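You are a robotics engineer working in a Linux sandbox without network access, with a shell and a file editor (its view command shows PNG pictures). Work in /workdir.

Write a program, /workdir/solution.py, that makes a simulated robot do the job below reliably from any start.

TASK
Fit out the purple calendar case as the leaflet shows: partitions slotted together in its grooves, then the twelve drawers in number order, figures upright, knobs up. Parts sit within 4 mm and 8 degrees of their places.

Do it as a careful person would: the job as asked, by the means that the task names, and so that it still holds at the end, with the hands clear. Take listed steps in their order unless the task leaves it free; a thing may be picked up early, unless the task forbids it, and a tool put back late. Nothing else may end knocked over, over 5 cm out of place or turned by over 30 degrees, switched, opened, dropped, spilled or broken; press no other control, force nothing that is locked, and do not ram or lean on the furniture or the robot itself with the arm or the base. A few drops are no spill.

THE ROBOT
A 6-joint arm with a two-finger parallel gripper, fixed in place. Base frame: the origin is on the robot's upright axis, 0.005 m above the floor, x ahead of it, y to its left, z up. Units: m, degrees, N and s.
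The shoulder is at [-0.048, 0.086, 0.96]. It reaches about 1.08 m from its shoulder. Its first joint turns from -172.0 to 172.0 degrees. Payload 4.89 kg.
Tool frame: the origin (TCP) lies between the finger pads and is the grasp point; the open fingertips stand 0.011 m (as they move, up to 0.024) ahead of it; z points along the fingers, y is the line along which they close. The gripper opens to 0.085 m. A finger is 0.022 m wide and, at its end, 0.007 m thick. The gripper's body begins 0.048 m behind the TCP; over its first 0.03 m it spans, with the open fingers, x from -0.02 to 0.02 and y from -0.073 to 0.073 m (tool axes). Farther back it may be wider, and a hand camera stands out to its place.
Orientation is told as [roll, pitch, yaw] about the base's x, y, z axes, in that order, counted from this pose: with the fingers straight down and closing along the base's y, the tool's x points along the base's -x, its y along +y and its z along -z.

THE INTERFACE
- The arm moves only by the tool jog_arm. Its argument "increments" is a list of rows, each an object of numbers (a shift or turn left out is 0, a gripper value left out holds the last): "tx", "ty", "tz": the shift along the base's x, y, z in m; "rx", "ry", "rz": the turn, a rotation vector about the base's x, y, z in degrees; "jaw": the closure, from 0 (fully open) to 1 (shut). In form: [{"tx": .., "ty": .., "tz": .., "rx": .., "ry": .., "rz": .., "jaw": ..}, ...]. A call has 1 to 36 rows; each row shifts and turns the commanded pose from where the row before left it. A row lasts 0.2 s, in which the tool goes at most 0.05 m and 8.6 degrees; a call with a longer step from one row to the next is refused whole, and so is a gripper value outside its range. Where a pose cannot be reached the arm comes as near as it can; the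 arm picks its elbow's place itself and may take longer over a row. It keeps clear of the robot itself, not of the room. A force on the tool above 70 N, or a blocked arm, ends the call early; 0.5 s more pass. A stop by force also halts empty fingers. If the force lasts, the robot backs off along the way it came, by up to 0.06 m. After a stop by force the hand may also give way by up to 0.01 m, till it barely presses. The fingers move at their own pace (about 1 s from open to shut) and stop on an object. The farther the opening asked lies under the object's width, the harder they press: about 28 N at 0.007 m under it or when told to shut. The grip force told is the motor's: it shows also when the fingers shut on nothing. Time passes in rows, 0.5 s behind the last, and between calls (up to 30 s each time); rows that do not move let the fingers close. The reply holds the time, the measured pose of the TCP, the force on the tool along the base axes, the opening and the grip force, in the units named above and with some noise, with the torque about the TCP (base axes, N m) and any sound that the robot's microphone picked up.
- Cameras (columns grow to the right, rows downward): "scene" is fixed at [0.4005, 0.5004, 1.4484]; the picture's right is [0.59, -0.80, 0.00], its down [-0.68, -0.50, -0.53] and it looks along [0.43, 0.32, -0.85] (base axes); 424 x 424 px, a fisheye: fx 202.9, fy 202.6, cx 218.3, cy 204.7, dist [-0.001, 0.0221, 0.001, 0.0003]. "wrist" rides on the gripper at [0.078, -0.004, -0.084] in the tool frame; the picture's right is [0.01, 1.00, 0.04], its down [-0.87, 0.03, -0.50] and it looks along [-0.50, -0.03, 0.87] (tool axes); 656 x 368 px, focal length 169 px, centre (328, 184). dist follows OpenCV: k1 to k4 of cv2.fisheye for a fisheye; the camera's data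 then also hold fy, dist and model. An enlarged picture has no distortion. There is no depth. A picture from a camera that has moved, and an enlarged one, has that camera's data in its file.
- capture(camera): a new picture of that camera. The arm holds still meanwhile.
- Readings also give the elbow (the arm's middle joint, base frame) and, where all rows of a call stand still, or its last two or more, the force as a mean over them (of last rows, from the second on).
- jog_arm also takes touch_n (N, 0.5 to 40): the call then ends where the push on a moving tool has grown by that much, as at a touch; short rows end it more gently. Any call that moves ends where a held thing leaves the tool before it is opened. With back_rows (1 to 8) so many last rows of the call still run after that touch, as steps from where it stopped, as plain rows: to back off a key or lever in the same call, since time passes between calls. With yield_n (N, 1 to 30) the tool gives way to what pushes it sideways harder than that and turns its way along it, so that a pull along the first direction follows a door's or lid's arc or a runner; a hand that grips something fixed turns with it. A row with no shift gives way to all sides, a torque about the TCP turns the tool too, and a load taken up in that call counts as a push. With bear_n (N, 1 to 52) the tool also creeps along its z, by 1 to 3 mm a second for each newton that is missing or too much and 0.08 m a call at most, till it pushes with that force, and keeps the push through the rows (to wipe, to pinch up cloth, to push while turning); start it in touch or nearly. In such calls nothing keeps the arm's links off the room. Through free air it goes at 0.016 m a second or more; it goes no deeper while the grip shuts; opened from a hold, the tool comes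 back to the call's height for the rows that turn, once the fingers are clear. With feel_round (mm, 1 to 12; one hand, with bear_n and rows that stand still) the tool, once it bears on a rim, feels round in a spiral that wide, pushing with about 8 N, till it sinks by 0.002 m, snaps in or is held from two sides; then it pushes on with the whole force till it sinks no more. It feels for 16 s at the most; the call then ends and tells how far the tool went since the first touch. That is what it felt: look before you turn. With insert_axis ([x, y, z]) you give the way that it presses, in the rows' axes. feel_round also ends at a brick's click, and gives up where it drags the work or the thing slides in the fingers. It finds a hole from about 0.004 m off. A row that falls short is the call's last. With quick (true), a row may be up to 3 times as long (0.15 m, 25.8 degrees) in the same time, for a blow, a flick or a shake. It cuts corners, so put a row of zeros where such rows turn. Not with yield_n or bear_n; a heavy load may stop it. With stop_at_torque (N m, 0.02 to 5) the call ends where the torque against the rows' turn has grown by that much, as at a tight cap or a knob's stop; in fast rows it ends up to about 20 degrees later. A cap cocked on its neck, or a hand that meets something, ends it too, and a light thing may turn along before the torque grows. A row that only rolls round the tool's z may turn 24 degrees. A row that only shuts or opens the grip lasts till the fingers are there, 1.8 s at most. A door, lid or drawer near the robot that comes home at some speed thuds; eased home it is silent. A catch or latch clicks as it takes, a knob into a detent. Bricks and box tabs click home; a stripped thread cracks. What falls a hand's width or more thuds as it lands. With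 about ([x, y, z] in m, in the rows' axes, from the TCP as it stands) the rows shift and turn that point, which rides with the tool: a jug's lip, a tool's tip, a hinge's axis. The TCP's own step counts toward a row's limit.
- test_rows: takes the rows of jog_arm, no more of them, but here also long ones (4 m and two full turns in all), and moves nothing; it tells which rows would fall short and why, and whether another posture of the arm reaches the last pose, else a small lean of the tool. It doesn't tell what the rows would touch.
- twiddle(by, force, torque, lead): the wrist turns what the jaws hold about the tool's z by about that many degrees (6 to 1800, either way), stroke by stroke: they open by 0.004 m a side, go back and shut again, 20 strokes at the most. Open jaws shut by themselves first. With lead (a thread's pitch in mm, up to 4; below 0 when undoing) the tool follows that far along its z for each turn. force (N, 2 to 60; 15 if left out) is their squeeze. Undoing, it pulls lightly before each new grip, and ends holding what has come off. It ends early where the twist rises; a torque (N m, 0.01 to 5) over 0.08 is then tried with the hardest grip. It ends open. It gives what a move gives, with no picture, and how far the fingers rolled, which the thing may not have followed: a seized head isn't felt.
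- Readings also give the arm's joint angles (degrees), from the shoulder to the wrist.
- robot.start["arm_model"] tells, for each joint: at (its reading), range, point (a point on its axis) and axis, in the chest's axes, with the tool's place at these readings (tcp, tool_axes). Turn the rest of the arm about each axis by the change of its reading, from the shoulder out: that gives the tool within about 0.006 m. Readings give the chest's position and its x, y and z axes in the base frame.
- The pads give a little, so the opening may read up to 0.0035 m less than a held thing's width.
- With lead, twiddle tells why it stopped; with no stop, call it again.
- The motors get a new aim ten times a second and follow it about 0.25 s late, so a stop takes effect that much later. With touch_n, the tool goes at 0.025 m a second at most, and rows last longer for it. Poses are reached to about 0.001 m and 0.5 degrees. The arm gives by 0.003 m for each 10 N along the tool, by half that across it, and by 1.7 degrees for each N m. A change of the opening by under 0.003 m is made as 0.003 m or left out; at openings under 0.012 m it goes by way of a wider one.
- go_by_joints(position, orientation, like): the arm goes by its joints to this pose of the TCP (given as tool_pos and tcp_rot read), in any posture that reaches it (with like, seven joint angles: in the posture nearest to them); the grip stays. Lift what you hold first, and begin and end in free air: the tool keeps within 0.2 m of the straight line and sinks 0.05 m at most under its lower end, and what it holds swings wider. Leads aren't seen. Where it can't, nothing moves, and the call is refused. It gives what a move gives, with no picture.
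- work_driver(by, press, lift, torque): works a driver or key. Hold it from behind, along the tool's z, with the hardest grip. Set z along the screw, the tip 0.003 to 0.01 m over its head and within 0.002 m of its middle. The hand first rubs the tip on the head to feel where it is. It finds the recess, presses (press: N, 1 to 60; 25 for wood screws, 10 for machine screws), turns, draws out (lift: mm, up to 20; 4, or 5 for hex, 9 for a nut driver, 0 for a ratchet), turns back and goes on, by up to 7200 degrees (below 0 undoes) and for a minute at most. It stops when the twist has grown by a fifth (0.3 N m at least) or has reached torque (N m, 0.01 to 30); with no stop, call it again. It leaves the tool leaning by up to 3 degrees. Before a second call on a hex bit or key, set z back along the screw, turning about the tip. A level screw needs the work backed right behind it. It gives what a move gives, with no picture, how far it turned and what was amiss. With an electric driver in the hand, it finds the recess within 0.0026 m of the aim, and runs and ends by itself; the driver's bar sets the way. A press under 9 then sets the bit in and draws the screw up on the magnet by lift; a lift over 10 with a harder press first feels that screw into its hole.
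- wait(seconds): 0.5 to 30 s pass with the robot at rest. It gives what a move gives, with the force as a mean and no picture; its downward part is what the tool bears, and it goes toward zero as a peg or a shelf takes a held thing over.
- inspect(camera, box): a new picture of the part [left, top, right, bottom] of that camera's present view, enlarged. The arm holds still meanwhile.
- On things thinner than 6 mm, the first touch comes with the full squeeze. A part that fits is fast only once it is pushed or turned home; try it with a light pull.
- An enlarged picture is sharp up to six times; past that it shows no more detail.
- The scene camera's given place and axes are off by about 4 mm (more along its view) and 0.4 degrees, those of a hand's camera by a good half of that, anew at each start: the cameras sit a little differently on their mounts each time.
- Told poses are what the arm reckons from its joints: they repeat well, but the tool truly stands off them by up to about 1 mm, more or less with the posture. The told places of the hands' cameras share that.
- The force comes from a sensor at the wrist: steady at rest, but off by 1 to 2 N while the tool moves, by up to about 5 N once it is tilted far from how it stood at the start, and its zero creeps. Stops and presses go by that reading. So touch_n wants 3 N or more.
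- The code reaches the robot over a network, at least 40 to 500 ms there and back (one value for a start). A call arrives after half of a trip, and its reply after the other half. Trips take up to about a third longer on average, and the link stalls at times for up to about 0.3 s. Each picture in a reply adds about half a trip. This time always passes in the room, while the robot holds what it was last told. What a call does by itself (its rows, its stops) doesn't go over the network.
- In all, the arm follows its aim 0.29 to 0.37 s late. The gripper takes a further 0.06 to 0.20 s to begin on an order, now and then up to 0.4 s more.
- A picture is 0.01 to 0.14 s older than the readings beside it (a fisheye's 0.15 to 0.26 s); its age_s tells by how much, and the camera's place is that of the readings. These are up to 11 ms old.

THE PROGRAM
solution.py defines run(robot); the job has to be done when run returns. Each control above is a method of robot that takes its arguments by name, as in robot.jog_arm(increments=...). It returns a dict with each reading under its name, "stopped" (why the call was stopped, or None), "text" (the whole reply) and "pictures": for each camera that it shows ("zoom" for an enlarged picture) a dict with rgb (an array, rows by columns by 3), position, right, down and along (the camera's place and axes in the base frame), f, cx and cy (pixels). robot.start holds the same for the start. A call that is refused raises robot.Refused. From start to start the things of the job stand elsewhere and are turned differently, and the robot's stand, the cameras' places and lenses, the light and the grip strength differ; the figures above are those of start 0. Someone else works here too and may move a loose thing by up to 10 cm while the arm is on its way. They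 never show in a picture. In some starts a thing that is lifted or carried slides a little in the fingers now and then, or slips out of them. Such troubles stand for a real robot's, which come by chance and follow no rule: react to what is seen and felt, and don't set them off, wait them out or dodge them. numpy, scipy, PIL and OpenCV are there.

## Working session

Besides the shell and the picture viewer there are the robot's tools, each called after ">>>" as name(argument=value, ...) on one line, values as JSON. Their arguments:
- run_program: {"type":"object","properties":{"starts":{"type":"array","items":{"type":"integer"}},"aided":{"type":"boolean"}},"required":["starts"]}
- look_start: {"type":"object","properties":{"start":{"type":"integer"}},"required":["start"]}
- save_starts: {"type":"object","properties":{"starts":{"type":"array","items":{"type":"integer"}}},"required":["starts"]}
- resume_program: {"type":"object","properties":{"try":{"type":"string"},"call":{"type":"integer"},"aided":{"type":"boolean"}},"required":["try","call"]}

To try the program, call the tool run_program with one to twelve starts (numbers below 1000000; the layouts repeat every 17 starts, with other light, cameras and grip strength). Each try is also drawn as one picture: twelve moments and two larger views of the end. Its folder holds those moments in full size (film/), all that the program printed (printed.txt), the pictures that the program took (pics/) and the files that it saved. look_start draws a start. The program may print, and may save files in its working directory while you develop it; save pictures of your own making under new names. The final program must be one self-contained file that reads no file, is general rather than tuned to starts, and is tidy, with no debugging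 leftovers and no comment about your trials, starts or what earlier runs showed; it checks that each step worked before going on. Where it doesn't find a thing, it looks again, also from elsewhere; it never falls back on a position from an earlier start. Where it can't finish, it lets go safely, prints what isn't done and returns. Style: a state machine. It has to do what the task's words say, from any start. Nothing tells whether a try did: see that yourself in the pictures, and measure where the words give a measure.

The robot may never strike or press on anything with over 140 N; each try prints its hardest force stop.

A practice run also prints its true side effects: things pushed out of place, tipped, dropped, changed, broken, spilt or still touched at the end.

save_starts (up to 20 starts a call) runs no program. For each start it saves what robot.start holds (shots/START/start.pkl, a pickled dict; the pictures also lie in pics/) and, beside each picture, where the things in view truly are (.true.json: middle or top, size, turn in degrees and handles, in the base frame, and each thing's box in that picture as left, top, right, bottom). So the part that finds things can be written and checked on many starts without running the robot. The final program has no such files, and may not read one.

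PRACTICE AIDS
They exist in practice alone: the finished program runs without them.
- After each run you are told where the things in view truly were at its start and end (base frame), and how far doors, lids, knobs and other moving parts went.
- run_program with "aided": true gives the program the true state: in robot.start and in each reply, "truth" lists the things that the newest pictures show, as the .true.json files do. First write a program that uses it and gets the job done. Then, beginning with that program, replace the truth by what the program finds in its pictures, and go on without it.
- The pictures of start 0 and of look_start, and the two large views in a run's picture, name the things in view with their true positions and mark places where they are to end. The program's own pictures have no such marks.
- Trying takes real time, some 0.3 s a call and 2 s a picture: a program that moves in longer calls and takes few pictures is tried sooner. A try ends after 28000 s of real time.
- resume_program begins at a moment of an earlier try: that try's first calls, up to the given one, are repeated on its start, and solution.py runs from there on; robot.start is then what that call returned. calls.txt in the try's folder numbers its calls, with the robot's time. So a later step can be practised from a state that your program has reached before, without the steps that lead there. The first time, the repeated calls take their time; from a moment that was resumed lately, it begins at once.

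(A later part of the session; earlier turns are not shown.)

```bash
cd /workdir && cat src/70_table.py src/20_arm.py
```

```text
# ---------------------------------------------------------------- what stands on the table

# How a part is taken, where it is to go, how awkward that is, and where the case stood when this was planned.
Plan = namedtuple("Plan", "grip target cost case")


def awkwardness(tools):
    """A cost for each of a stack of tool poses, for being turned and tilted."""
    axes = tools[..., :3, :3] @ DOWN
    twist = np.arctan2(axes[..., 1, 0] - axes[..., 0, 1], axes[..., 0, 0] + axes[..., 1, 1])
    tilt = np.degrees(np.arccos(axes[..., 2, 2].clip(-1, 1)))
    return np.where(tilt < 62, twist ** 2 + (tilt / 8) ** 2, np.inf)


class Table:
    """The case, the stand and the parts as last seen, and the room that they leave the hand."""

    def __init__(self, arm, case, unit):
        self.arm, self.case, self.unit = arm, case, unit
        self.z = case[2, 3] - CASE_HEIGHT * unit
        self.box = box_corners(np.r_[-CASE_HALF, -CASE_HEIGHT], np.r_[CASE_HALF, 0]) * unit
        sides = [(self.box[self.box @ out > 0], out) for out in np.vstack([np.eye(3)[:2], -np.eye(3)[:2]])]
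        self.walls = [np.vstack([side, side - out * (CASE_WALL + CASE_LINER) * unit]) for side, out in sides]
        self.partitions = ([Partition(LONG, offset, unit) for offset in slots_of(SHORT)]
                           + [Partition(SHORT, offset, unit) for offset in slots_of(LONG)])
        self.drawers = [Drawer(number, unit) for number in range(1, 13)]
        self.parts = self.partitions + self.drawers
        self.stand = []         # its base and rails, as boxes
        self.misses = []        # tool poses at which a grip has failed

    @property
    def rim(self):
        return apply(self.case, self.box[1::2])

    @property
    def known_ground(self):
        """Points of the table where things of the job have stood; the room between them is free."""
        return np.vstack([self.rim] + [point for part in self.parts for point in (part.home, part.near)
                                       if point is not None])

    def overhead(self, held):
        """A height that is clear of all but the part that is held."""
        tops = [apply(pose, box)[:, 2].max() for pose, box in self.solids([held])]
        return max(self.case[2, 3] + KNOB_HEIGHT * self.unit, *tops) + 0.012

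    def in_free_room(self, point, margin):
        return depth_among(point, np.vstack([self.known_ground, self.arm.pivot])) > -margin

    def over_case(self, point):
        return (np.abs(apply(inverse(self.case), point)[:2]) < CASE_HALF * self.unit + 0.004).all()

    def seats(self, part):
        return [self.case @ seat for seat in part.seats]

    def height_in_seat(self, part):
        """How far a part stands out of its seat; None if it isn't in there."""
        for seat in self.seats(part):
            offset = apply(inverse(seat), part.pose[:3, 3])
            if np.abs(offset[:2]).max() < 0.003 and offset[2] < 0.6 * part.size[2] and angle(part.pose, seat) < 6:
                return offset[2]
        return None

    def partitions_known(self):
        return all(part.pose is not None for part in self.partitions)

    def in_stand(self):
        return [part for part in self.partitions if not part.done and part.pose is not None and is_upright(part.pose)
                and abs(part.pose[2, 3] - self.z - (DEPTH + STAND_BASE) * self.unit) < STAND_BASE * self.unit / 2
                and not self.over_case(part.near)]

    def solids(self, leaving_out):
        """Everything but these parts, as boxes: (pose, corners)."""
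        boxes = [(self.case, wall) for wall in self.walls] + self.stand
        return boxes + [(self.seats(part)[0] if part.done else part.pose, box) for part in self.parts
                        if part.pose is not None and part not in leaving_out for box in part.boxes]

    def clearance(self, points, leaving_out):
        points = points[points[:, 2] < self.case[2, 3] + 0.03]
        return min(box_distance(points, pose, box) for pose, box in self.solids(leaving_out))

    def touching(self, points, part, within=0.002):
        """Which of the points lie in or on anything but this part."""
        return np.any([beyond_box(points, pose, box).max(1) < within for pose, box in self.solids([part])], axis=0)

    # ------------------------------------------------------------ taking in what is seen

    def upright_drawers(self, view, in_case=False):
        """The drawers that stand on the table, or those in the case, as (number, fit)."""
        top = self.case[2, 3] if in_case else self.z + DEPTH * self.unit
        found = sight_drawers(view, view.middle(top), 0.3, self.unit)
        return [(number, fit) for number, fit in found.items() if self.over_case(fit.pose[:3, 3]) == in_case]

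    def note_drawers(self, sightings):
        """Takes in the best sighting of each drawer and each place."""
        seen = []
        for number, fit in sorted(sightings, key=lambda entry: -entry[1].quality):
            drawer = self.drawers[number - 1]
            there = [other for other in self.drawers
                     if other.pose is not None and distance(fit.pose, other.pose) < 0.03]
            if not any(other.done or other in seen for other in (drawer, *there)):
                for other in there:
                    other.pose = None
                drawer.put(fit.pose)
                seen.append(drawer)

    def loose_partitions(self, views, centre, radius):
        found = sight_partitions(views, np.r_[centre[:2], self.z], radius, self.unit)
        return [(fit.pose, length) for fit, length in found if not self.over_case(fit.pose[:3, 3])]

    def note_partitions(self, views, centre):
        """Takes in the standing partitions, the farthest from the robot first. Returns their poses."""
        found = self.loose_partitions(views, centre, 0.25)
        for kind in (LONG, SHORT):
            parts = [part for part in self.partitions if part.length == kind and not part.done]
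            poses = [pose for pose, length in found if length == kind][:len(parts)]
            vacated = [part.near for part in parts if part.near is not None
                       and all(np.linalg.norm(part.near[:2] - pose[:2, 3]) > 0.02 for pose in poses)]
            for part in parts[::-1]:
                part.pose, part.near = None, vacated.pop() if vacated else None
            for part, pose in zip(parts, sorted(poses, key=lambda T: -np.hypot(*T[:2, 3]))):
                part.put(pose)
        poses = [part.pose for part in self.partitions if part.pose is not None and not part.done]
        if len(poses) == len(self.partitions):
            middle = min(poses, key=lambda T: sum(distance(T, other) for other in poses))
            self.stand = [(at_height(middle, self.z), box_corners(*box) * self.unit) for box in STAND]
        return poses

    def sight_part(self, part, views, centre):
        """The best fit of the part to the views, in whatever pose, apart from all that is known."""
        radius = 0.2
        if isinstance(part, Drawer):
            self.note_drawers([sighting for view, in_case in product(views[:3:2], (False, True))
                               for sighting in self.upright_drawers(view, in_case)])
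        if part.pose is not None:
            centre, radius = part.near, 0.05
        lines = lines_in_room(views, part.size[0])
        lines = lines[(lines[..., 2].min(1) > self.z - 0.003) & (lines[..., 2].max(1) < self.z + 0.14)
                      & (np.linalg.norm(lines.mean(1) - centre, axis=1) < radius)]
        for pose, box in self.solids([part]):
            lines = lines[beyond_box(lines, pose, box).max((1, 2)) > 0.003]
        core = part.centre + (part.skin - part.centre) * (0.5, 0.5, 0.3)
        fits = [part.recognise(views, guess) for guess in sight_boxes(views, lines, part.size)
                if self.touching(apply(guess, core), part).mean() < 0.25]
        fit = max(fits, key=lambda entry: entry.quality, default=Fit(None, 0.0))
        return fit if part.pose is None else Fit(fit.pose if fit.quality > SURE else part.pose, np.inf)

    # ------------------------------------------------------------ planning

    def has_missed(self, tool):
        return any(distance(tool, miss) < 0.004 and angle(tool, miss) < 12 for miss in self.misses)

    def has_room_for_wrist(self, tool, moving):
        wrist = self.arm.posture(tool).wrist
        height = wrist[0, 2] - self.z
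        if height <= 0.1 or not self.in_free_room(apply(tool, -0.2 * UP), 0.04):
            return False
        gaps = (box_distance(wrist, pose, box) for pose, box in self.solids(moving))
        return height >= 0.14 or (self.in_free_room(wrist[0], 0.02) and min(gaps) > 0.08)

    def admits(self, tools, gap, moving):
        """Whether the hand can come along its fingers to the first of these poses, go through them, and leave."""
        poses = [*tools, backed_off(tools[0], 0.012), backed_off(tools[0])]
        if self.has_missed(tools[0]) or not self.arm.reaches(*poses, raised(tools[-1], 0.08), raised(poses[-1], 0.045)):
            return False
        if not self.has_room_for_wrist(tools[0], moving):
            return False
        hands = (apply(tool, hand_points(gap)) for tool in poses)
        return all(hand[:, 2].min() > self.z - 0.0005 and self.clearance(hand, moving) > 0.0005 for hand in hands)

    def plan(self, part, pose, targets, grips, moving=(), suits=lambda target: True):
        """The handiest way to bring a part from this pose to one of the targets by one of the grips, or None."""
        if not targets or not grips:
            return None
        tools, places, moving = np.array([grip.tool for grip in grips]), np.array(targets), [part, *moving]
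        ways = [way_of(grip, pose) for grip in grips]
        costs = (np.array([grip.cost for grip in grips]) + awkwardness(np.array([way[0] for way in ways])))[:, None]
        costs = costs + awkwardness(places @ tools[:, None])
        lengths = np.linalg.norm(places[:, :3, 3] - pose[:3, 3], axis=1)
        can_take = cache(lambda i: self.admits(ways[i], grips[i].gap, moving))
        can_stay = cache(lambda k: suits(targets[k]))
        order = np.argsort(costs + 40 * lengths, axis=None)[:np.isfinite(costs).sum()]
        for i, k in zip(*np.unravel_index(order, costs.shape)):
            if can_take(i) and self.admits([targets[k] @ tools[i]], grips[i].gap, moving) and can_stay(k):
                return Plan(grips[i], targets[k], costs[i, k], self.case)
        return None

    def plan_seating(self, part, pose, moving=()):
        if lean(pose) > part.greatest_lean:
            return None
        return self.plan(part, pose, self.seats(part), [grip for grip in part.grips if grip.firm], moving)

    def is_handy(self, part, pose, limit, moving=()):
        plan = self.plan_seating(part, pose, moving)
        return plan is not None and plan.cost < limit

    def plan_rest(self, part, pose, grips):
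        """To a rest where it is upright, or else to a new one from which it can be brought to such a rest."""
        points = np.vstack([part.skin, part.corners])
        upright, lying = ([T for T in rests if self.clearance(apply(T, points), [part]) > part.elbow_room]
                          for rests in part.rests(self))
        for used in part.lain:
            lying = [T for T in lying if distance(T, used) > 0.015 or T[:3, 2] @ used[:3, 2] < 0.9]
        plan = self.plan(part, pose, upright, grips)
        for onward in [grip for grip in part.grips if grip.cost < RISKY], part.grips:
            plan = plan or self.plan(part, pose, lying, grips, suits=lambda rest: all(
                self.plan(part, rest @ frame(error * UP), upright, onward) for error in (-0.002, 0.002)))
        return plan

    def plan_push(self, part):
        """To push a board that slopes off what it leans on, by its upper edge."""
        slope = part.pose[:3, 2] * np.sign(part.pose[2, 2])
        downhill, upper_edge = -unit_vector(slope * (1, 1, 0)), part.near + slope * part.size[2] / 2
        if isinstance(part, Drawer) or slope[2] < 0.2:
            return None
        behind, grips = upper_edge - 0.016 * downhill - 0.008 * UP, []
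        for x, yaw, tilt in product(either_way(0.02, 0.02), range(0, 360, 90), (0, -20, 20)):
            tool = tips_at(behind + x * part.pose[:3, 0], hand_axes(heading(part.pose) + yaw, (0, tilt)))
            grips.append(Grip(inverse(part.pose) @ tool, 0.0, 0.0, 300 * abs(x)))
        return self.plan(part, part.pose, [frame(0.045 * downhill) @ part.pose], grips)

    def plan_drag(self, part):
        """To slide a part into the open under the shut fingertips, away from where grips have failed."""
        skin = apply(part.pose, part.skin)
        middle = skin[np.abs(part.skin[:, 0]) < 0.025]

        def merit(shift):
            blocked = np.mean([self.touching(skin + share * shift, part, -0.001) for share in np.linspace(0.1, 1, 10)])
            away = min([0.15] + [np.linalg.norm(part.near + shift - miss[:3, 3]) for miss in self.misses])
            return (min(self.clearance(middle + shift, [part]), 0.05) - 2 * blocked + away
                    + 0.3 * shift @ self.arm.inward(part.near) + self.in_free_room(part.near + shift, 0.02))

        rising = part.normals @ part.pose[2, :3]
        top = skin[rising == rising.max()].mean(0) + 0.004 * UP
        grips = [Grip(inverse(part.pose) @ tips_at(top, hand_axes(yaw, (0, tilt))), 0.0, 0.0, 0.0, feel=0.01)
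                 for yaw, tilt in product(range(0, 360, 20), (0, -15, -30, -45))]
        shifts = sorted((0.04 * turn("z", yaw)[0] for yaw in range(0, 360, 15)), key=merit, reverse=True)
        plans = (self.plan(part, part.pose, [frame(shift) @ part.pose], grips) for shift in shifts)
        return next(filter(None, plans), None)

    def plan_draw(self, part):
        """A partition by which to draw the stand along, and the motion, that bring this part within reach."""
        parts = self.in_stand()
        handle = min(parts, key=lambda other: np.linalg.norm(other.near - self.arm.pivot))
        toward = handle.pose[:3, 1] * np.sign(handle.pose[:3, 1] @ self.arm.inward(handle.near))
        moves = sorted(product(np.arange(0, 0.11, 0.015), either_way(18, 6)), key=lambda m: 400 * m[0] + abs(m[1]))
        for shift, yaw in moves:
            motion = frame(turn("z", yaw / 2) @ toward * shift) @ turned_about(handle.near, turn("z", yaw))
            swept = np.vstack([apply(motion @ other.pose, other.outline[:, :3] * (1, 12, 1)) for other in parts])
            if (self.clearance(swept[swept[:, 2] > self.z + 0.03], parts) > 0.003
                    and self.is_handy(part, motion @ part.pose, 0.6 * AWKWARD, parts)):
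                return handle, motion
        return part, None
# ---------------------------------------------------------------- the arm

# The length that the arm has to spare, whether it is folded too tightly, its first and last joints'
# angles, and the two ends of the wrist's first joint.
Posture = namedtuple("Posture", "spare cramped first last wrist")


class Arm:
    """Moves the tool to poses, and knows which poses can be reached."""

    def __init__(self, robot):
        self.robot = robot
        self.reading = robot.start
        self.aim = self.pose
        model = robot.start["arm_model"]
        point, across = np.array(model["point"]), np.array(model["axis"][1])

        def in_plane(v):
            return np.linalg.norm(v - across * (v @ across))

        self.pivot = point[0] + robot.start["chest position"]
        self.span = in_plane(point[3] - point[1]) + in_plane(point[4] - point[3])
        self.side_step = (point[5] - point[0]) @ across
        self.wrist_link = abs((point[6] - point[5]) @ model["axis"][5])
        self.hand_link = abs((model["tcp"] - point[5]) @ model["axis"][6])

    @property
    def pose(self):
        return frame(self.reading["tool_pos"], turn("xyz", self.reading["tcp_rot"]) @ DOWN)

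    @property
    def gap(self):
        return self.reading["finger_gap"]

    def inward(self, point):
        return unit_vector((self.pivot - point) * (1, 1, 0))

    def posture(self, T):
        wrist = T[:3, 3] - self.hand_link * T[:3, 2] - self.pivot
        radius = max(np.hypot(wrist[0], wrist[1]), 0.2)
        first = np.arctan2(wrist[1], wrist[0]) - np.arcsin(self.side_step / radius)
        across = np.array([-np.sin(first), np.cos(first), 0])
        link = np.cross(across, T[:3, 2])
        forearm = wrist + self.wrist_link * unit_vector(link) - self.side_step * across
        last = np.arctan2(np.cross(link, T[:3, 0]) @ T[:3, 2], link @ T[:3, 0])
        cramped = radius < 0.3 or np.linalg.norm(forearm) < 0.22 or np.linalg.norm(link) < 0.35
        return Posture(self.span - np.linalg.norm(forearm), cramped, np.degrees(first), np.degrees(last),
                       self.pivot + forearm + np.outer((self.side_step, 0), across))

    def reaches(self, *poses, spare=0.006):
        return all(p.spare >= spare and not p.cramped and abs(p.last) < 166 for p in map(self.posture, poses))

    def way(self, start, goal, step=0.04):
        """Poses from start to goal, eased at both ends, kept in reach, turning as the last joint allows."""
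        ends = []
        for T in (start, goal):
            yaw, tilt = yaw_and_tilt(T[:3, :3])
            posture = self.posture(T)
            ends.append(np.r_[T[:3, 3], posture.first - posture.last + wrap(yaw - posture.first + posture.last), tilt])
        change = ends[1] - ends[0]
        steps = max(np.linalg.norm(change[:3]) / step, (abs(change[3]) + np.linalg.norm(change[4:])) / 8.0)
        pace = np.ones(1) if steps < 0.4 else np.r_[0.35, 0.7, np.ones(max(0, int(steps - 1.1))), 0.7, 0.35]
        values = ends[0] + np.outer(np.cumsum(pace) / pace.sum(), change)
        poses = [frame(v[:3], hand_axes(v[3], v[4:])) for v in values]
        return [frame(self.inward(T[:3, 3]) * max(0.0, 0.003 - self.posture(T).spare)) @ T for T in poses]

    def jog(self, rows, **options):
        self.reading = self.robot.jog_arm(increments=rows, **options)
        return self.reading["stopped"]

    def follow(self, goals, step, **options):
        """Goes through the goals in turn. Returns why it stopped short, or None."""
        poses, rows = [self.aim], []
        for goal in goals:
            poses += self.way(poses[-1], goal, step)
        for a, b in zip(poses, poses[1:] + poses[-1:]):
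            pieces = 1 + int(distance(a, b) / 0.048)
            values = np.r_[b[:3, 3] - a[:3, 3], spin_of(b[:3, :3] @ a[:3, :3].T)] / pieces
            rows += [dict(zip(("tx", "ty", "tz", "rx", "ry", "rz"), values.tolist()))] * pieces
        for first in range(0, len(rows), 36):
            stopped = self.jog(rows[first:first + 36], **options)
            if stopped:
                break
        arrived = distance(self.pose, poses[-1]) < 0.0035 and angle(self.pose, poses[-1]) < 2
        self.aim = poses[-1] if arrived and not stopped else self.pose
        return stopped

    def move(self, *goals, step=0.04):
        stopped = self.follow(goals, step)
        if stopped:
            raise Trouble(stopped)

    def probe(self, goal, force=4, step=0.005):
        """Moves slowly toward the goal. Returns whether something stopped it."""
        return bool(self.follow([goal], step, touch_n=force))

    def settle(self, goal):
        """Takes up the joints' play at the goal, till the pose that is read agrees with it."""
        for _ in range(4):
            error = goal[:3, 3] - self.pose[:3, 3]
            if np.linalg.norm(error[:2]) < 0.0004 and abs(error[2]) < 0.001:
                break
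            self.move(frame(0.7 * error) @ self.aim)

    def set_gap(self, gap):
        self.jog([{"jaw": float(np.clip(1 - gap / FULL_GAP, 0, 1))}])
```

```bash
cd /workdir && cat src/10_head.py src/30_eye.py
```

```text
"""Fits out the calendar case: two long partitions, three short ones, then drawers 1 to 12.

Everything is found with the hand camera, by laying outlines of the kit's parts on its pictures.
The state machine is the class Job, at the end.
"""
from collections import Counter, namedtuple
from enum import Enum
from functools import cache
from itertools import combinations, permutations, product

import cv2
import numpy as np
from scipy.spatial.transform import Rotation

# The kit's proportions, in units of a fiftieth of the cell pitch. The unit's length is measured.
UNITS = np.arange(0.88, 1.19, 0.025) / 1000
PITCH = 50.0
CASE_HALF = np.array([105.3, 80.3])
CASE_WALL = 3.75
CASE_LINER = 3.05
CASE_HEIGHT = 47.0
LABEL_AT = 24.5
DEPTH = 42.7
BOARD = 3.0
LONG, SHORT = 201.8, 151.7
DRAWER, DRAWER_WALL, DRAWER_FRONT = 44.75, 1.8, 2.8
KNOB_AT, KNOB_RADIUS, KNOB_HEIGHT = 12.0, 6.0, 14.2
FIGURE_AT, DIGIT_PITCH = -7.4, 13.6
STAND_BASE = 5.8
STAND = [((-64, -106, 0), (64, 106, STAND_BASE)), ((-64, -106, 0), (-49, 106, 21)), ((49, -106, 0), (64, 106, 21))]

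# The digits 0 to 9 as pen strokes; each point is a column and a row, in hexadecimal.
STROKES = ("4f 7e 8a 85 71 40 11 05 0a 1e 4f", "1c 4f 5f 50 10 80", "0c 2f 6f 8d 8a 13 00 80",
           "0c 2f 6f 8d 8a 68 38 68 86 82 60 20 03", "60 6f 05 04 94", "7f 1f 18 3a 6a 87 83 60 20 03",
           "7d 6f 3f 1d 09 05 11 30 60 83 87 69 39 06", "0f 8f 59 33 30",
           "38 0a 0d 2f 6f 8d 8a 58 38 06 02 20 60 82 86 58", "12 20 50 72 86 8a 7e 5f 2f 0c 08 26 56 89")

# The hand, in metres.
FULL_GAP = 0.085
TIP = 0.024
DOWN = np.diag([-1.0, 1.0, -1.0])
UP = np.array([0.0, 0.0, 1.0])

# Costs from which a way to move a part counts as awkward, and a grip as risky.
AWKWARD, RISKY = 28, 60

# Qualities from which a sighting of a lost part counts as likely, and as sure.
LIKELY, SURE = 0.56, 0.62


# ---------------------------------------------------------------- frames

def frame(position=(0, 0, 0), axes=None):
    T = np.eye(4)
    T[:3, 3] = position
    if axes is not None:
        T[:3, :3] = axes
    return T


def turn(axes, degrees):
    return Rotation.from_euler(axes, degrees, degrees=True).as_matrix()


def spin(vector):
    """Rotation matrix of a rotation vector in degrees."""
    return cv2.Rodrigues(np.radians(np.asarray(vector, float)))[0]


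def spin_of(axes):
    return Rotation.from_matrix(axes).as_rotvec(degrees=True)


def swing(a, b):
    """The shortest rotation vector that turns direction a into direction b."""
    pivot = np.cross(a, b)
    return unit_vector(pivot) * np.degrees(np.arctan2(np.linalg.norm(pivot), a @ b))


def nudge(x):
    return frame(x[:3], spin(x[3:6]))


def enlarged(share):
    return np.diag([1 + share] * 3 + [1])


def inverse(T):
    return np.linalg.inv(T)


def apply(T, points):
    return np.asarray(points, float) @ T[:3, :3].T + T[:3, 3]


def raised(T, height):
    return frame(UP * height) @ T


def at_height(T, z):
    return raised(T, z - T[2, 3])


def heading(T):
    return np.degrees(np.arctan2(T[1, 0], T[0, 0]))


def lean(T):
    """Angle between a frame's z and the vertical."""
    return np.degrees(np.arccos(np.clip(T[2, 2], -1, 1)))


def flat(x, y, z, yaw):
    return frame((x, y, z), turn("z", yaw))


def wrap(degrees, period=360.0):
    return (degrees + period / 2) % period - period / 2


def unit_vector(v):
    return v / (np.linalg.norm(v, axis=-1, keepdims=True) + 1e-12)


def distance(A, B):
    return np.linalg.norm(A[:3, 3] - B[:3, 3])


def angle(A, B):
    return np.linalg.norm(spin_of(A[:3, :3] @ B[:3, :3].T))


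def either_way(limit, step):
    count = int(round(limit / step))
    return np.arange(-count, count + 1) * step


def hand_axes(yaw, tilt=(0.0, 0.0)):
    """The tool's axes: fingers down, tilted by a level rotation vector, then turned by yaw."""
    return turn("z", yaw) @ spin([tilt[0], tilt[1], 0]) @ DOWN


def yaw_and_tilt(axes):
    tilt = swing(-UP, axes[:, 2])
    yaw = heading(spin(-tilt) @ axes @ DOWN)
    return yaw, (tilt @ turn("z", yaw))[:2]


def box_corners(low, high):
    return np.array(list(product(*zip(low, high))), float)


def box_skin(half):
    """Points on the faces of a box that hangs below the origin, and the faces' normals there."""
    points, normals = [], []
    for normal in np.vstack([np.eye(3), -np.eye(3)]):
        face = list(product(*([n * h] if n else either_way(max(h - 0.006, 0), 0.006) for n, h in zip(normal, half))))
        points, normals = points + face, normals + [normal] * len(face)
    return np.array(points) - UP * half, np.array(normals)


def beyond_box(points, pose, corners):
    """How far the points lie outside a box, along each of its axes."""
    return np.abs(apply(inverse(pose), points) - corners.mean(0)) - np.ptp(corners, axis=0) / 2


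def box_distance(points, pose, corners):
    """How near the points come to a box; below zero inside it."""
    return beyond_box(points, pose, corners).max(1).min(initial=1.0)


def depth_among(point, points):
    """How far a point lies inside the others' hull, seen from above."""
    return cv2.pointPolygonTest(cv2.convexHull(np.float32(points[:, :2])), point[:2].tolist(), True)


class Trouble(Exception):
    """A step didn't work out."""
# ---------------------------------------------------------------- the hand camera

def camera_frame(picture):
    axes = np.column_stack([picture["right"], picture["down"], picture["along"]])
    return frame(picture["position"], Rotation.from_matrix(axes).as_matrix())


def tip_length(gap):
    """How far the fingertips stand ahead of the TCP; the fingers swing on links."""
    return TIP - 0.013 * (max(gap - 0.01, 0) / 0.075) ** 2


def hand_hulls(gap):
    """Convex pieces of the gripper, as corner points in the tool frame."""
    tip, inner = tip_length(gap), gap / 2 - 0.0008
    hulls = [box_corners((-0.03, -0.05, -0.075), (0.03, 0.05, -0.05))]
    pad = box_corners((-0.012, inner, tip - 0.04), (0.012, inner + 0.009, tip + 0.0008))
    joint = box_corners((-0.019, inner, tip - 0.052), (0.019, inner + 0.026, tip - 0.039))
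    back = box_corners((-0.009, inner, tip - 0.04), (0.009, inner + 0.016, tip - 0.008))
    knuckle = box_corners((-0.021, 0.0, -0.06), (0.021, 0.075, -0.045))
    for side in (1, -1):
        hulls += [piece * (1, side, 1) for piece in (pad, np.vstack([back, joint]), np.vstack([joint, knuckle]))]
    return hulls


@cache
def hand_points(gap):
    """Points all over the hand, its camera and the wrist, and between the fingertips, in the tool frame."""
    ring = [(0.042 * np.cos(a), 0.042 * np.sin(a), z) for a in np.arange(8) * np.pi / 4 for z in (-0.075, -0.2)]
    hulls = hand_hulls(gap) + [np.array(ring), box_corners((0.04, -0.02, -0.115), (0.103, 0.014, -0.074)),
                               box_corners((-0.07, -0.016, -0.11), (-0.04, 0.016, -0.074))]
    points = [np.linspace(a, b, 5) for hull in hulls for a, b in combinations(hull, 2)]
    swept = list(product((-0.011, 0, 0.011), either_way(gap / 2, 0.002), [tip_length(gap) - 0.003]))
    return np.unique(np.round(np.vstack(points + swept), 4), axis=0)


class View:
    """One picture, with the camera's place and a mask of what the hand hides."""

    def __init__(self, eye, picture):
        self.eye = eye
        self.told = camera_frame(picture)
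        self.f = picture["f"]
        self.centre = np.array([picture["cx"], picture["cy"]]) - 0.5
        self.image = cv2.GaussianBlur(picture["rgb"].astype(np.float32), (0, 0), 0.7)
        self.open = np.ones(self.image.shape[:2], np.uint8)
        for hull in hand_hulls(eye.arm.gap):
            self.hide(apply(self.tool, hull))

    @property
    def pose(self):
        return self.told @ self.eye.correction

    @property
    def tool(self):
        return self.told @ inverse(self.eye.mount)

    def pixels(self, in_camera):
        return in_camera[..., :2] / np.maximum(in_camera[..., 2:], 0.005) * self.f + self.centre

    def rays(self, pixels):
        return unit_vector((pixels - self.centre) @ self.pose[:3, :2].T + self.f * self.pose[:3, 2])

    def seen_from(self, pose, points):
        """The directions to the camera from points of a thing at this pose, in its frame."""
        return unit_vector(apply(inverse(pose), self.pose[:3, 3]) - points)

    def project(self, points):
        return self.pixels(apply(inverse(self.pose), points))

    def hide(self, corners):
        cv2.fillConvexPoly(self.open, cv2.convexHull(np.round(self.project(corners)).astype(np.int32)), 0)

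    def shows(self, pixels):
        return sample(self.open, pixels, cv2.INTER_NEAREST) > 0

    def colours(self, points):
        """The colours at points of the room, and whether the picture shows each."""
        pixels = self.project(points)
        return sample(self.image, pixels.clip(0, np.subtract(self.open.shape[::-1], 1))), self.shows(pixels)

    def plan(self, plane, half, grain):
        """The picture laid flat on a frame's xy plane, with columns along its x and rows along its y."""
        x, y = np.meshgrid(either_way(half[0], grain), either_way(half[1], grain))
        return self.colours(apply(plane, np.dstack([x, y, np.zeros_like(x)])))

    def middle(self, z):
        """The point at this height that the middle of the picture shows."""
        ray = self.rays(np.array(self.open.shape[::-1]) / 2)
        return self.pose[:3, 3] + ray * (z - self.pose[2, 3]) / ray[2]


def sample(image, pixels, how=cv2.INTER_LINEAR):
    """The image's values at an array of (column, row) places; zero outside it."""
    count = pixels.size // 2
    grid = np.zeros((count // 1024 + 1, 1024, 2), np.float32)
    grid.reshape(-1, 2)[:count] = np.clip(pixels.reshape(-1, 2), -9, 9999)
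    values = cv2.remap(image, grid, None, how)
    return values.reshape(-1, *image.shape[2:])[:count].reshape(pixels.shape[:-1] + image.shape[2:])


class Eye:
    """The hand camera. Its told place on the hand is put right by `correction`."""

    def __init__(self, robot, arm):
        self.robot, self.arm = robot, arm
        picture = robot.start["pictures"]["wrist"]
        self.f = picture["f"]
        self.centre = np.array([picture["cx"], picture["cy"]])
        self.size = np.array(picture["rgb"].shape[1::-1], float)
        self.mount = inverse(arm.pose) @ camera_frame(picture)
        self.mounts = [self.mount]
        self.correction = np.eye(4)

    def look(self, points=None, margin=6):
        """A picture enlarged to hold these points of the room, or the whole view."""
        low, high = np.zeros(2), self.size
        if points is not None:
            seen = apply(inverse(self.arm.pose @ self.mount @ self.correction), points)
            pixels = seen[:, :2] / np.maximum(seen[:, 2:], 0.01) * self.f + self.centre
            low, high = np.clip([pixels.min(0) - margin, pixels.max(0) + margin], 0, self.size)
            half = self.size / 2 * np.clip(((high - low) / self.size).max(), 1 / 6, 1)
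            middle = np.clip((low + high) / 2, half, self.size - half)
            low, high = middle - half, middle + half
        box = np.round(np.r_[low, high]).astype(int).tolist()
        picture = self.robot.inspect(camera="wrist", box=box)["pictures"]["zoom"]
        self.mounts.append(inverse(self.arm.pose) @ camera_frame(picture))
        mean = np.median(self.mounts, axis=0)
        self.mount = frame(mean[:3, 3], Rotation.from_matrix(mean[:3, :3]).as_matrix())
        return View(self, picture)

    def facing(self, point, wanted, yaw):
        """The tool pose that looks at the point from the wanted place, or from as near to it as the arm gets."""
        ray = hand_axes(yaw) @ self.mount[:3, :3] @ unit_vector(np.array([0, -0.25, 1]))
        for retreat in np.r_[0:0.4:0.015, -0.015:-0.2:-0.015]:
            place = wanted + self.arm.inward(point) * retreat
            axes = spin(swing(ray, point - place)) @ hand_axes(yaw)
            pose = frame(place - axes @ self.mount[:3, 3], axes)
            if self.arm.reaches(pose, spare=0.012):
                return pose
        raise Trouble("there is no pose to look from")
```

```bash
cd /workdir && cat dev/data.py dev/spy.py dev/trace.py dev/drop.py dev/which.py; ls dev runs | head -120
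```

```text
import sys,glob,pickle,types
sys.path[:0]=['/workdir','/workdir/dev']
from sol import *
import sol
from mont import mont
np.set_printoptions(suppress=True,linewidth=200,precision=2)
def mm(T): return np.r_[T[:3,3]*1000,spin_of(T[:3,:3])]
STARTS=[102,105,107,108,109,110,112,113,115,118]
def load(s,run='010'):
    log,m,tr=pickle.load(open(f'/workdir/runs/{run}_start{s}/log.pkl','rb'))
    eye=types.SimpleNamespace(mount=m,correction=np.eye(4)); out={}
    for tag,d in log:
        v=View.__new__(View); v.__dict__.update(d); v.eye=eye; v.image=v.image.astype(np.float32); out.setdefault(tag,[]).append(v)
    return out,eye,tr
def bgr(im): return np.ascontiguousarray(np.clip(im,0,255).astype(np.uint8)[...,::-1])
import json,os
class Run:
    def __init__(s,pat):
        s.d=glob.glob('/workdir/runs/'+pat)[0]; s.st=pickle.load(open(s.d+'/state.pkl','rb')); s.u=s.st['unit']; s.case=s.st['case']
        s.eye=types.SimpleNamespace(mount=s.st['mount'],correction=s.st['correction'],arm=types.SimpleNamespace(gap=0))
        s.files=sorted(glob.glob(s.d+'/pics/*_zoom.png'),key=lambda f:int(os.path.basename(f).split('_')[0])); s.looks=s.st['looks']; s.calls=[l[0] for l in s.looks]
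    def view(s,call):
        i=s.calls.index(call); f=s.files[i]; j=json.load(open(f[:-3]+'json')); j['rgb']=cv2.imread(f)[...,::-1]; s.eye.arm.gap=s.looks[i][1]; return View(s.eye,j)
    def between(s,a,b): return [s.view(c) for c in s.calls if a<c<=b]
def draw(v,*items,mask=True):
    im=bgr(v.image)
    if mask: cv2.drawContours(im,cv2.findContours(1-v.open,cv2.RETR_LIST,cv2.CHAIN_APPROX_SIMPLE)[0],-1,(0,255,0),1)
    for (o,P),c in zip(items,[(0,0,255),(255,255,0),(0,255,255),(255,0,255)]*9):
        at,_,_,sh=traced(v,inverse(v.pose)@P,o)
        for p in at[sh]: cv2.circle(im,tuple(np.round(p*4).astype(int).tolist()),5,c,-1,cv2.LINE_AA,2)
    return im
import pickle,time
np.set_printoptions(suppress=True,linewidth=200,precision=2)
def mm(T): return np.r_[T[:3,3]*1000,spin_of(T[:3,:3])]
WATCH=()
class Spy:
    def __init__(s,robot): s.r=robot; s.start=robot.start; s.Refused=robot.Refused; s.truth=robot.start.get('truth'); s.n=0; s.calls={}; s.state=None
    def __getattr__(s,name):
        def f(**k):
            r=getattr(s.r,name)(**k); s.n+=1
            if r.get('truth'): s.truth=r['truth']
            if name=='jog_arm': s.calls[s.n]=(s.job.arm.aim,k,r['text'])
            if r['stopped']: print('   [call',s.n,r['stopped'][:60],r.get('contact_force'),r.get('moment'),r.get('finger_gap'),']')
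            if 'sound' in r['text'] or 'heard' in r['text']: print('   [',s.n,[l for l in r['text'].split('\n') if 'sound' in l or 'heard' in l],']')
            if name=='jog_arm' and s.state in WATCH:
                c=s.r.capture(camera='wrist'); s.truth=c.get('truth'); s.n+=1
                print('      W',s.n-1,s.state,np.array(r['tool_pos'])*1000,r['tcp_rot'],r['contact_force'],r['finger_gap'],true_of(s.job,s.job.part,np.array(r['tool_pos'])),[t['centre'][:2] for t in s.truth if 'case' in t['name']])
            return r
        return f
NAMES='one two three four five six seven eight nine ten eleven twelve'.split()
def true_of(job,part,near=None):
    near=part.near if near is None else near
    tr=job.robot.truth or []
    key='day %s drawer'%NAMES[part.number-1] if isinstance(part,Drawer) else ('long' if part.length==LONG else 'short')+' partition'
    c=sorted([t for t in tr if key in t['name']],key=lambda t:0 if near is None else np.linalg.norm(near-t['centre']))[:1]
    return [(t['centre'],t['yaw'],t['tilt'],t['foot_top_z']) for t in c]
def gkind(g): return 'scoop' if g.scoop else 'firm' if g.firm else 'tip' if g.width==0 else 'face' if g.width<0.02 else 'body'
SNAPS={}
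def snap(j):
    T=j.table
    if T is None: return None
    return dict(aim=j.arm.aim,case=T.case,z=T.z,stand=T.stand,misses=list(T.misses),parts=[(p.pose,p.done,p.home,p.near,p.tint) for p in T.parts],i=j.part and T.parts.index(j.part),purpose=j.purpose and j.purpose.name,plan=j.plan and (tuple(j.plan.grip),*j.plan[1:]),hold=j.hold,motion=j.motion,drawn=j.drawn,failed=j.failed and j.failed.name)
def restore(j,s,st):
    j.table=T=Table(j.arm,s['case'],st['unit']); T.z,T.stand,T.misses=s['z'],s['stand'],s['misses']; j.arm.aim=s['aim']
    for p,v in zip(T.parts,s['parts']): p.pose,p.done,p.home,p.near,p.tint=v
    j.part=None if s['i'] is None else T.parts[s['i']]; j.purpose=s['purpose'] and State[s['purpose']]; j.failed=s['failed'] and State[s['failed']]
    j.plan=s['plan'] and Plan(Grip(*s['plan'][0]),*s['plan'][1:]); j.hold,j.motion,j.drawn=s['hold'],s['motion'],s['drawn']
    j.eye.mount=st['mount']; j.eye.mounts=[st['mount']]*9; j.eye.correction=st['correction']
RESUME=None
def wrap_state(name):
    f=getattr(Job,name)
    def g(self):
        n0=self.robot.n; SNAPS[n0,name]=snap(self); self.robot.state=name
        if name=='recover': print('!! recover',self.robot.n,self.part and self.part.name,self.arm.gap,mm(self.arm.pose)[:3])
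        try: return f(self)
        finally:
            x=''; p=self.part
            if name=='measure_case' and self.table: x=(mm(self.table.case),self.table.unit*210600,mm(self.eye.correction))
            if name=='choose': x=(p and p.name,self.motion is not None and mm(self.motion))
            if name=='approach' and self.plan and p.pose is not None:
                a,b=(yaw_and_tilt(P[:3,:3]) for P in (way_of(self.plan.grip,p.pose)[0],self.plan.target@self.plan.grip.tool))
                x='%s %s c%.0f yaw%.0f/%.0f tilt%.0f/%.0f lean%.0f->%.0f'%(self.purpose.name,gkind(self.plan.grip),self.plan.cost,a[0],b[0],np.linalg.norm(a[1]),np.linalg.norm(b[1]),lean(p.pose),lean(self.plan.target))
            if name=='take': x=self.arm.gap
            if name in('insert','set_down'): x=mm(inverse(self.plan.target)@(self.arm.pose@self.hold if self.hold is not None else p.pose))
            if name=='search' and p: x=('!!',p.pose is not None and (p.near*1000,round(lean(p.pose))),true_of(self,p))
            print(name,n0,self.robot.n,x)
    setattr(Job,name,g)
for st in State:
    if st is not State.END: wrap_state(st.name.lower())
def wrap_refit(cls,name):
    f=getattr(cls,name)
    def g(self,view,pose):
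        r=f(self,view,pose); print('   ',name,round(r.quality,2),mm(inverse(pose)@r.pose)); return r
    setattr(cls,name,g)
for c in (Drawer,Partition):
    for n in ('refit','refit_held'): wrap_refit(c,n)
_ss=Partition.slide_seen
def ss(self,*a):
    r=_ss(self,*a); print('    slide',round(r*1000,1)); return r
Partition.slide_seen=ss
_fc=Job.follow_case
def fc(self):
    c=self.table.case; r=_fc(self); print('    case',r,mm(inverse(c)@self.table.case)[[0,1,5]]); return r
Job.follow_case=fc
_pr=Job.press
def pr(self,*a):
    r=_pr(self,*a); print('    press',round(r*1000,1),self.arm.reading['contact_force']); return r
Job.press=pr
_sf=Drawer.shows_figure
def sf(self,view,pose):
    n,l=read_figure(view,pose,self.unit); print('    figure',self.number,n,'%.2f'%l); return _sf(self,view,pose)
Drawer.shows_figure=sf
_rc=Part.recognise; QS=[]
def rc(self,views,guess):
    r=_rc(self,views,guess); QS.append(r); return r
Part.recognise=rc
_np=Table.sight_part; SEARCHES=[]
def np_(self,part,views,centre):
    QS.clear(); SEARCHES.append(dict(call=LOOKS[-1][0],i=self.parts.index(part),centre=centre,case=self.case,stand=self.stand,parts=[(p.pose,p.done,p.home,p.near,p.tint) for p in self.parts]))
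    r=_np(self,part,views,centre); SEARCHES[-1]['found']=r.pose if r.quality>LIKELY else None
    print('    note_part',[(round(float(f.quality),2),(apply(f.pose,part.centre)*1000).round().tolist()) for f in sorted(QS,key=lambda f:-f.quality)[:1]])
    return r
Table.sight_part=np_
_lk=Eye.look; LOOKS=[]
def lk(self,*a,**k):
    v=_lk(self,*a,**k); LOOKS.append((self.robot.n,self.arm.gap)); return v
Eye.look=lk
def run(robot):
    spy=Spy(robot); start=robot.start
    if RESUME:
        name,s,st=RESUME; now=robot.capture(camera='wrist'); start=spy.start={**st['start'],**robot.wait(seconds=0.5),'pictures':now['pictures']}
    job=Job(spy); spy.job=job
    if RESUME: restore(job,s,st); job.find_case=lambda:State[name.upper()]
    try: job.run()
    finally:
        T=job.table
        pickle.dump(dict(mount=job.eye.mount,correction=job.eye.correction,looks=LOOKS,searches=SEARCHES,snaps=SNAPS,calls=spy.calls,case=T and T.case,unit=T and T.unit,parts=T and [(p.pose,p.done) for p in T.parts],start={k:v for k,v in start.items() if k!='pictures'}),open('state.pkl','wb'))
    print(' '*3000)
_move=Arm.move; _carry=Job.carry; DROP=dict(n=None,done=set())
def carry_(self):
    i=self.table.parts.index(self.part)
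    if 'rng' not in DROP: DROP['rng']=np.random.default_rng(int(abs(self.robot.start['tool_pos'][2]*1e4+self.robot.start['tool_pos'][0]*1e7)))
    if i in WHICH and i not in DROP['done']:
        DROP['done'].add(i); arm,T,rng=self.arm,self.table,DROP['rng']
        arm.move(raised(arm.aim,0.02),step=0.012)
        goal=at_height(self.plan.target,T.overhead(self.part)+DEPTH*T.unit)@inverse(self.hold); up=at_height(arm.aim,goal[2,3])
        a=arm.way(arm.aim,up); b=arm.way(up,goal); poses=[arm.aim]+a+b+b[-1:]*3
        rows=[dict(zip(("tx","ty","tz","rx","ry","rz"),np.r_[q[:3,3]-p[:3,3],spin_of(q[:3,:3]@p[:3,:3].T)].tolist())) for p,q in zip(poses,poses[1:])]
        k=len(a)+1+int(rng.random()**1.5*min(len(b),9 if i<5 else 12))
        rows[k]['jaw']=0.6; arm.jog(rows[:k+2]); arm.aim=arm.pose; arm.set_gap(0.03)
        print('!! DROP',self.part.name,k-len(a),len(b)); arm.move(raised(arm.aim,0.03)); arm.set_gap(0)
        raise Trouble('dropped')
    return _carry(self)
Job.carry=carry_
_choose=Job.choose
def choose_(self):
    r=_choose(self)
    return State.WITHDRAW if self.part is not None and self.motion is None and self.table.parts.index(self.part)>max(WHICH) else r
Job.choose=choose_
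WHICH=(0,1,3,4)
dev:
__pycache__
base.py
cal15.pkl
cal2.pkl
cal6.pkl
calls.py
data.py
drop.py
drops.py
ed.py
ends.py
exp1.py
exp2.py
exp3.py
exp4.py
faces.pkl
held.py
log.sh
meas.py
meas2.py
mkresume.py
odd.py
pv.py
replay.py
res0.pkl
res1.pkl
snap.py
sol.py
spy.py
story.py
sum.sh
t_cands.py
t_cands_d.py
t_case.py
t_drawers.py
t_feat.py
t_lost.py
t_parts.py
t_plan.py
t_plan2.py
t_rests.py
t_search.py
trace.py
v.py
which.py

runs:
002_start0
003_start2
005_start2
006_start2
007_start15
007_start2
007_start6
008_start2
009_start1
009_start10
009_start12
009_start16
009_start3
009_start4
009_start5
009_start7
010_start102
010_start105
010_start107
010_start108
010_start109
010_start110
010_start112
010_start113
010_start115
010_start118
011_start102
011_start107
011_start112
011_start113
012_start105
012_start112
012_start113
013_start200
013_start201
013_start202
013_start203
013_start204
013_start205
013_start206
013_start207
013_start208
013_start209
014_start210
014_start211
014_start212
014_start213
014_start214
014_start216
014_start217
014_start218
014_start219
014_start223
015_start210
015_start211
015_start212
015_start213
015_start214
015_start216
016_start213
016_start214
016_start216
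017_start220
017_start221
017_start222
017_start224
017_start225
017_start226
017_start228
017_start229
017_start231
017_start232
```

```bash
cd /workdir && cat src/40_fit.py | sed -n 1,174p
```

```text
# ---------------------------------------------------------------- fitting outlines to pictures
# An outline has a row for each point on an edge: its place, the edge's direction, the direction in
# which the picture gets brighter (zero if unknown), and the normals of the two faces that meet there.

Fit = namedtuple("Fit", "pose quality")


def edge(a, b, count, faces=(UP, UP), brighter=(0, 0, 0)):
    a, b = np.asarray(a, float), np.asarray(b, float)
    places = a + np.outer((np.arange(count) + 0.5) / count, b - a)
    return np.hstack([places, np.tile(np.r_[unit_vector(b - a), brighter, faces[0], faces[1]], (count, 1))])


def box_outline(half, counts):
    """The twelve edges of a box that hangs below the origin."""
    rows, axes = [], np.eye(3)
    for i, a, b in product(range(3), (-1, 1), (-1, 1)):
        faces = axes[(i + 1) % 3] * a, axes[(i + 2) % 3] * b
        middle, along = (faces[0] + faces[1] - UP) * half, axes[i] * half * 0.92
        rows.append(edge(middle - along, middle + along, counts[i], faces))
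    return np.vstack(rows)


def case_outline():
    """The rim: where the dark wall meets the light liner, and the mouths of the grooves."""
    rows = []
    for axis, side in product((0, 1), (-1, 1)):
        out, along, cells = np.eye(3)[axis] * side, np.eye(3)[1 - axis], 3 + axis
        wall = out * (CASE_HALF[axis] - CASE_WALL)
        for k in range(cells):
            middle = wall + along * (k - (cells - 1) / 2) * PITCH
            rows.append(edge(middle - 19 * along, middle + 19 * along, 10, brighter=-out))
            for end in (-1, 1):
                if 0 <= k + end < cells:
                    mouth = middle + along * end * (PITCH / 2 - 3.8)
                    rows.append(edge(mouth, mouth - out * CASE_LINER, 1, brighter=-along * end))
    return np.vstack(rows)


def drawer_outline():
    """The box, and the mouth of its open side."""
    half, out = DRAWER / 2, (0, 1, 0)
    mouth = box_corners((DRAWER_WALL - half, half, DRAWER_WALL - DEPTH), (half - DRAWER_WALL, half, -DRAWER_FRONT))
    return np.vstack([box_outline(np.array([half, half, DEPTH / 2]), (14, 14, 10))]
                     + [edge(mouth[a], mouth[b], 8, (out, out)) for a, b in ((0, 1), (1, 5), (5, 4), (4, 0))])


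def slots_of(length):
    return PITCH * (np.array([-1.0, 0.0, 1.0]) if length == LONG else np.array([-0.5, 0.5]))


def partition_outline(length):
    """The board's edges without the slots' mouths and the cut lower corners."""
    rows = box_outline(np.array([length, BOARD, DEPTH]) / 2, (48, 3, 10))
    x, z = rows[:, 0], rows[:, 2]
    rows[z == 0, 6:9] = (UP - rows[:, 9:12] - rows[:, 12:15])[z == 0]
    slotted_side = z > -1 if length == LONG else z < 1 - DEPTH
    mouth = slotted_side & (np.abs(x[:, None] - slots_of(length)).min(1) < 6)
    return rows[~mouth & ~((np.abs(x) > length / 2 - 4) & (z < 6 - DEPTH))]


def scaled(outline, unit):
    return np.hstack([outline[:, :3] * unit, outline[:, 3:]])


def moved(T, outline):
    return np.hstack([apply(T, outline[:, :3])] + [v @ T[:3, :3].T for v in np.hsplit(outline[:, 3:], 4)])


def traced(view, to_camera, outline):
    """An outline in the picture, for one transform to the camera or a stack of them.

    Returns its pixels, their normals, the sign of the step along these, and which points are in sight."""
    axes, origin = np.swapaxes(to_camera[..., :3, :3], -1, -2), to_camera[..., None, :3, 3]
    at, ahead, brighter = (view.pixels((outline[:, :3] + 1e-4 * d) @ axes + origin)
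                           for d in (0, outline[:, 3:6], outline[:, 6:9]))
    normal = unit_vector(ahead - at)[..., ::-1] * (1, -1)
    sign = np.sign(np.round(((brighter - at) * normal).sum(-1), 9))
    sight = unit_vector(inverse(to_camera)[..., None, :3, 3] - outline[:, :3])
    facing = np.maximum((sight * outline[:, 9:12]).sum(-1), (sight * outline[:, 12:15]).sum(-1)) > 0.07
    return at, normal, sign, facing & view.shows(at + 2 * normal) & view.shows(at - 2 * normal)


def step_size(change, sign):
    return np.where(sign == 0, np.linalg.norm(change, axis=-1), np.maximum(change.sum(-1) * sign, 0) / 1.7)


def contrast(views, outline, poses, width=1.0):
    """For each of many poses, how sharply the pictures change across the outline (0 to 1)."""
    total, count = 0, 0.05 * len(outline)
    for view in views:
        at, normal, sign, shown = traced(view, inverse(view.pose) @ poses, outline)
        one, other = (sample(view.image, at + side * width * normal) + 12 for side in (1, -1))
        step = step_size(np.log(one / other), sign)
        total, count = total + (shown * step / (step + 0.15)).sum(-1), count + shown.sum(-1)
    return total / count


def offsets(**ranges):
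    """A stack of frames, for all combinations of the given shifts and turns."""
    axes = [ranges.get(name, [0.0]) for name in ("x", "y", "z", "rx", "ry", "rz")]
    x = np.stack(np.meshgrid(*axes), -1).reshape(-1, 6)
    steps = np.tile(np.eye(4), (len(x), 1, 1))
    steps[:, :3, 3], steps[:, :3, :3] = x[:, :3], Rotation.from_rotvec(x[:, 3:], degrees=True).as_matrix()
    return steps


def best_pose(views, outline, guess, width=1.0, **ranges):
    """The pose of best contrast among all that lie off the guess by the given shifts and turns."""
    poses = guess @ offsets(**ranges)
    scores = [contrast(views, outline, some, width) for some in np.array_split(poses, len(poses) // 2000 + 1)]
    return poses[np.concatenate(scores).argmax()]


def find_edges(view, to_camera, outline, reach):
    """Looks across each edge for the step in colour.

    Returns the points in sight, the edges' normals in the picture, where along these the steps lie,
    and whether there was a step at all."""
    at, normal, sign, shown = traced(view, to_camera, outline)
    points, at, normal, sign = outline[shown, :3], at[shown], normal[shown], sign[shown, None]
    along = normal[:, ::-1] * (1, -1)
    radius = np.clip(reach * view.f / np.maximum(apply(to_camera, points)[:, 2:], 0.05), 2, 60)
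    widest = np.ceil(radius.max(initial=2)) + 1
    shifts = np.arange(-widest, widest + 0.1, 0.5)
    across = at[:, None] + normal[:, None] * shifts[:, None]
    profile = np.mean([sample(view.image, across + along[:, None] * k) for k in (-2, -1, 0, 1, 2)], axis=0)
    step = step_size(profile[:, 2:] - profile[:, :-2], sign)
    shifts, before, here, after = shifts[2:-2], step[:, :-2], step[:, 1:-1], step[:, 2:]
    usable = (here >= before) & (here > after) & (np.abs(shifts) <= radius) & view.shows(across[:, 2:-2])
    merit = usable * np.sqrt(here) * (1 - 0.5 * (shifts / radius) ** 2)
    best = np.arange(len(at)), merit.argmax(1)
    bend = np.minimum(before[best] - 2 * here[best] + after[best], -1e-6)
    found = (at * normal).sum(1) + shifts[best[1]] + np.clip(0.25 * (before[best] - after[best]) / bend, -0.5, 0.5)
    return points, normal, found, usable[best] & (here[best] > 2.5)


def fit_outline(views, outline, place, spread, reaches):
    """Finds the values x for which place(x, i), the transform to camera i, lays the outline on its edges.

    The values are drawn toward zero according to their spread. Returns them and the share of the
    points in sight that lie on an edge."""
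    spread = np.asarray(spread, float)
    x = np.zeros(len(spread))
    for reach in reaches:
        marks = [find_edges(view, place(x, i), outline, reach) for i, view in enumerate(views)]
        distinct = np.concatenate([mark[3] for mark in marks])
        if distinct.sum() < 12:
            return x, 0.0

        def misses(values):
            return np.concatenate([(view.pixels(apply(place(values, i), points)) * normal).sum(1) - found
                                   for i, (view, (points, normal, found, _)) in enumerate(zip(views, marks))])

        slopes = np.column_stack([(misses(x + d) - misses(x)) / 1e-4 for d in np.diag(spread) * 1e-4])
        for _ in range(6):
            miss = misses(x)
            noise = max(0.25, 1.5 * np.median(np.abs(miss[distinct])))
            weight = distinct / (1 + (miss / (2 * noise)) ** 2) ** 2 / (8 * noise ** 2)
            normal_matrix = slopes.T @ (slopes * weight[:, None]) + np.eye(len(x))
            x = x - spread * np.linalg.solve(normal_matrix, slopes.T @ (weight * miss) + x / spread)
    return x, float(np.mean(distinct & (np.abs(misses(x)) < 1.2)))


def fit_pose(views, outline, guess, spread, reaches):
    """Refines a thing's pose. The spread is given along and about its own axes."""
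    cameras = [inverse(view.pose) for view in views]

    def place(x, i):
        shift = x[3 + 3 * i:6 + 3 * i] if i else np.zeros(3)
        return cameras[i] @ frame(shift) @ guess @ nudge(x)

    x, quality = fit_outline(views, outline, place, np.r_[spread, [0.0003] * 3 * (len(views) - 1)], reaches)
    return Fit(guess @ nudge(x), quality)
```

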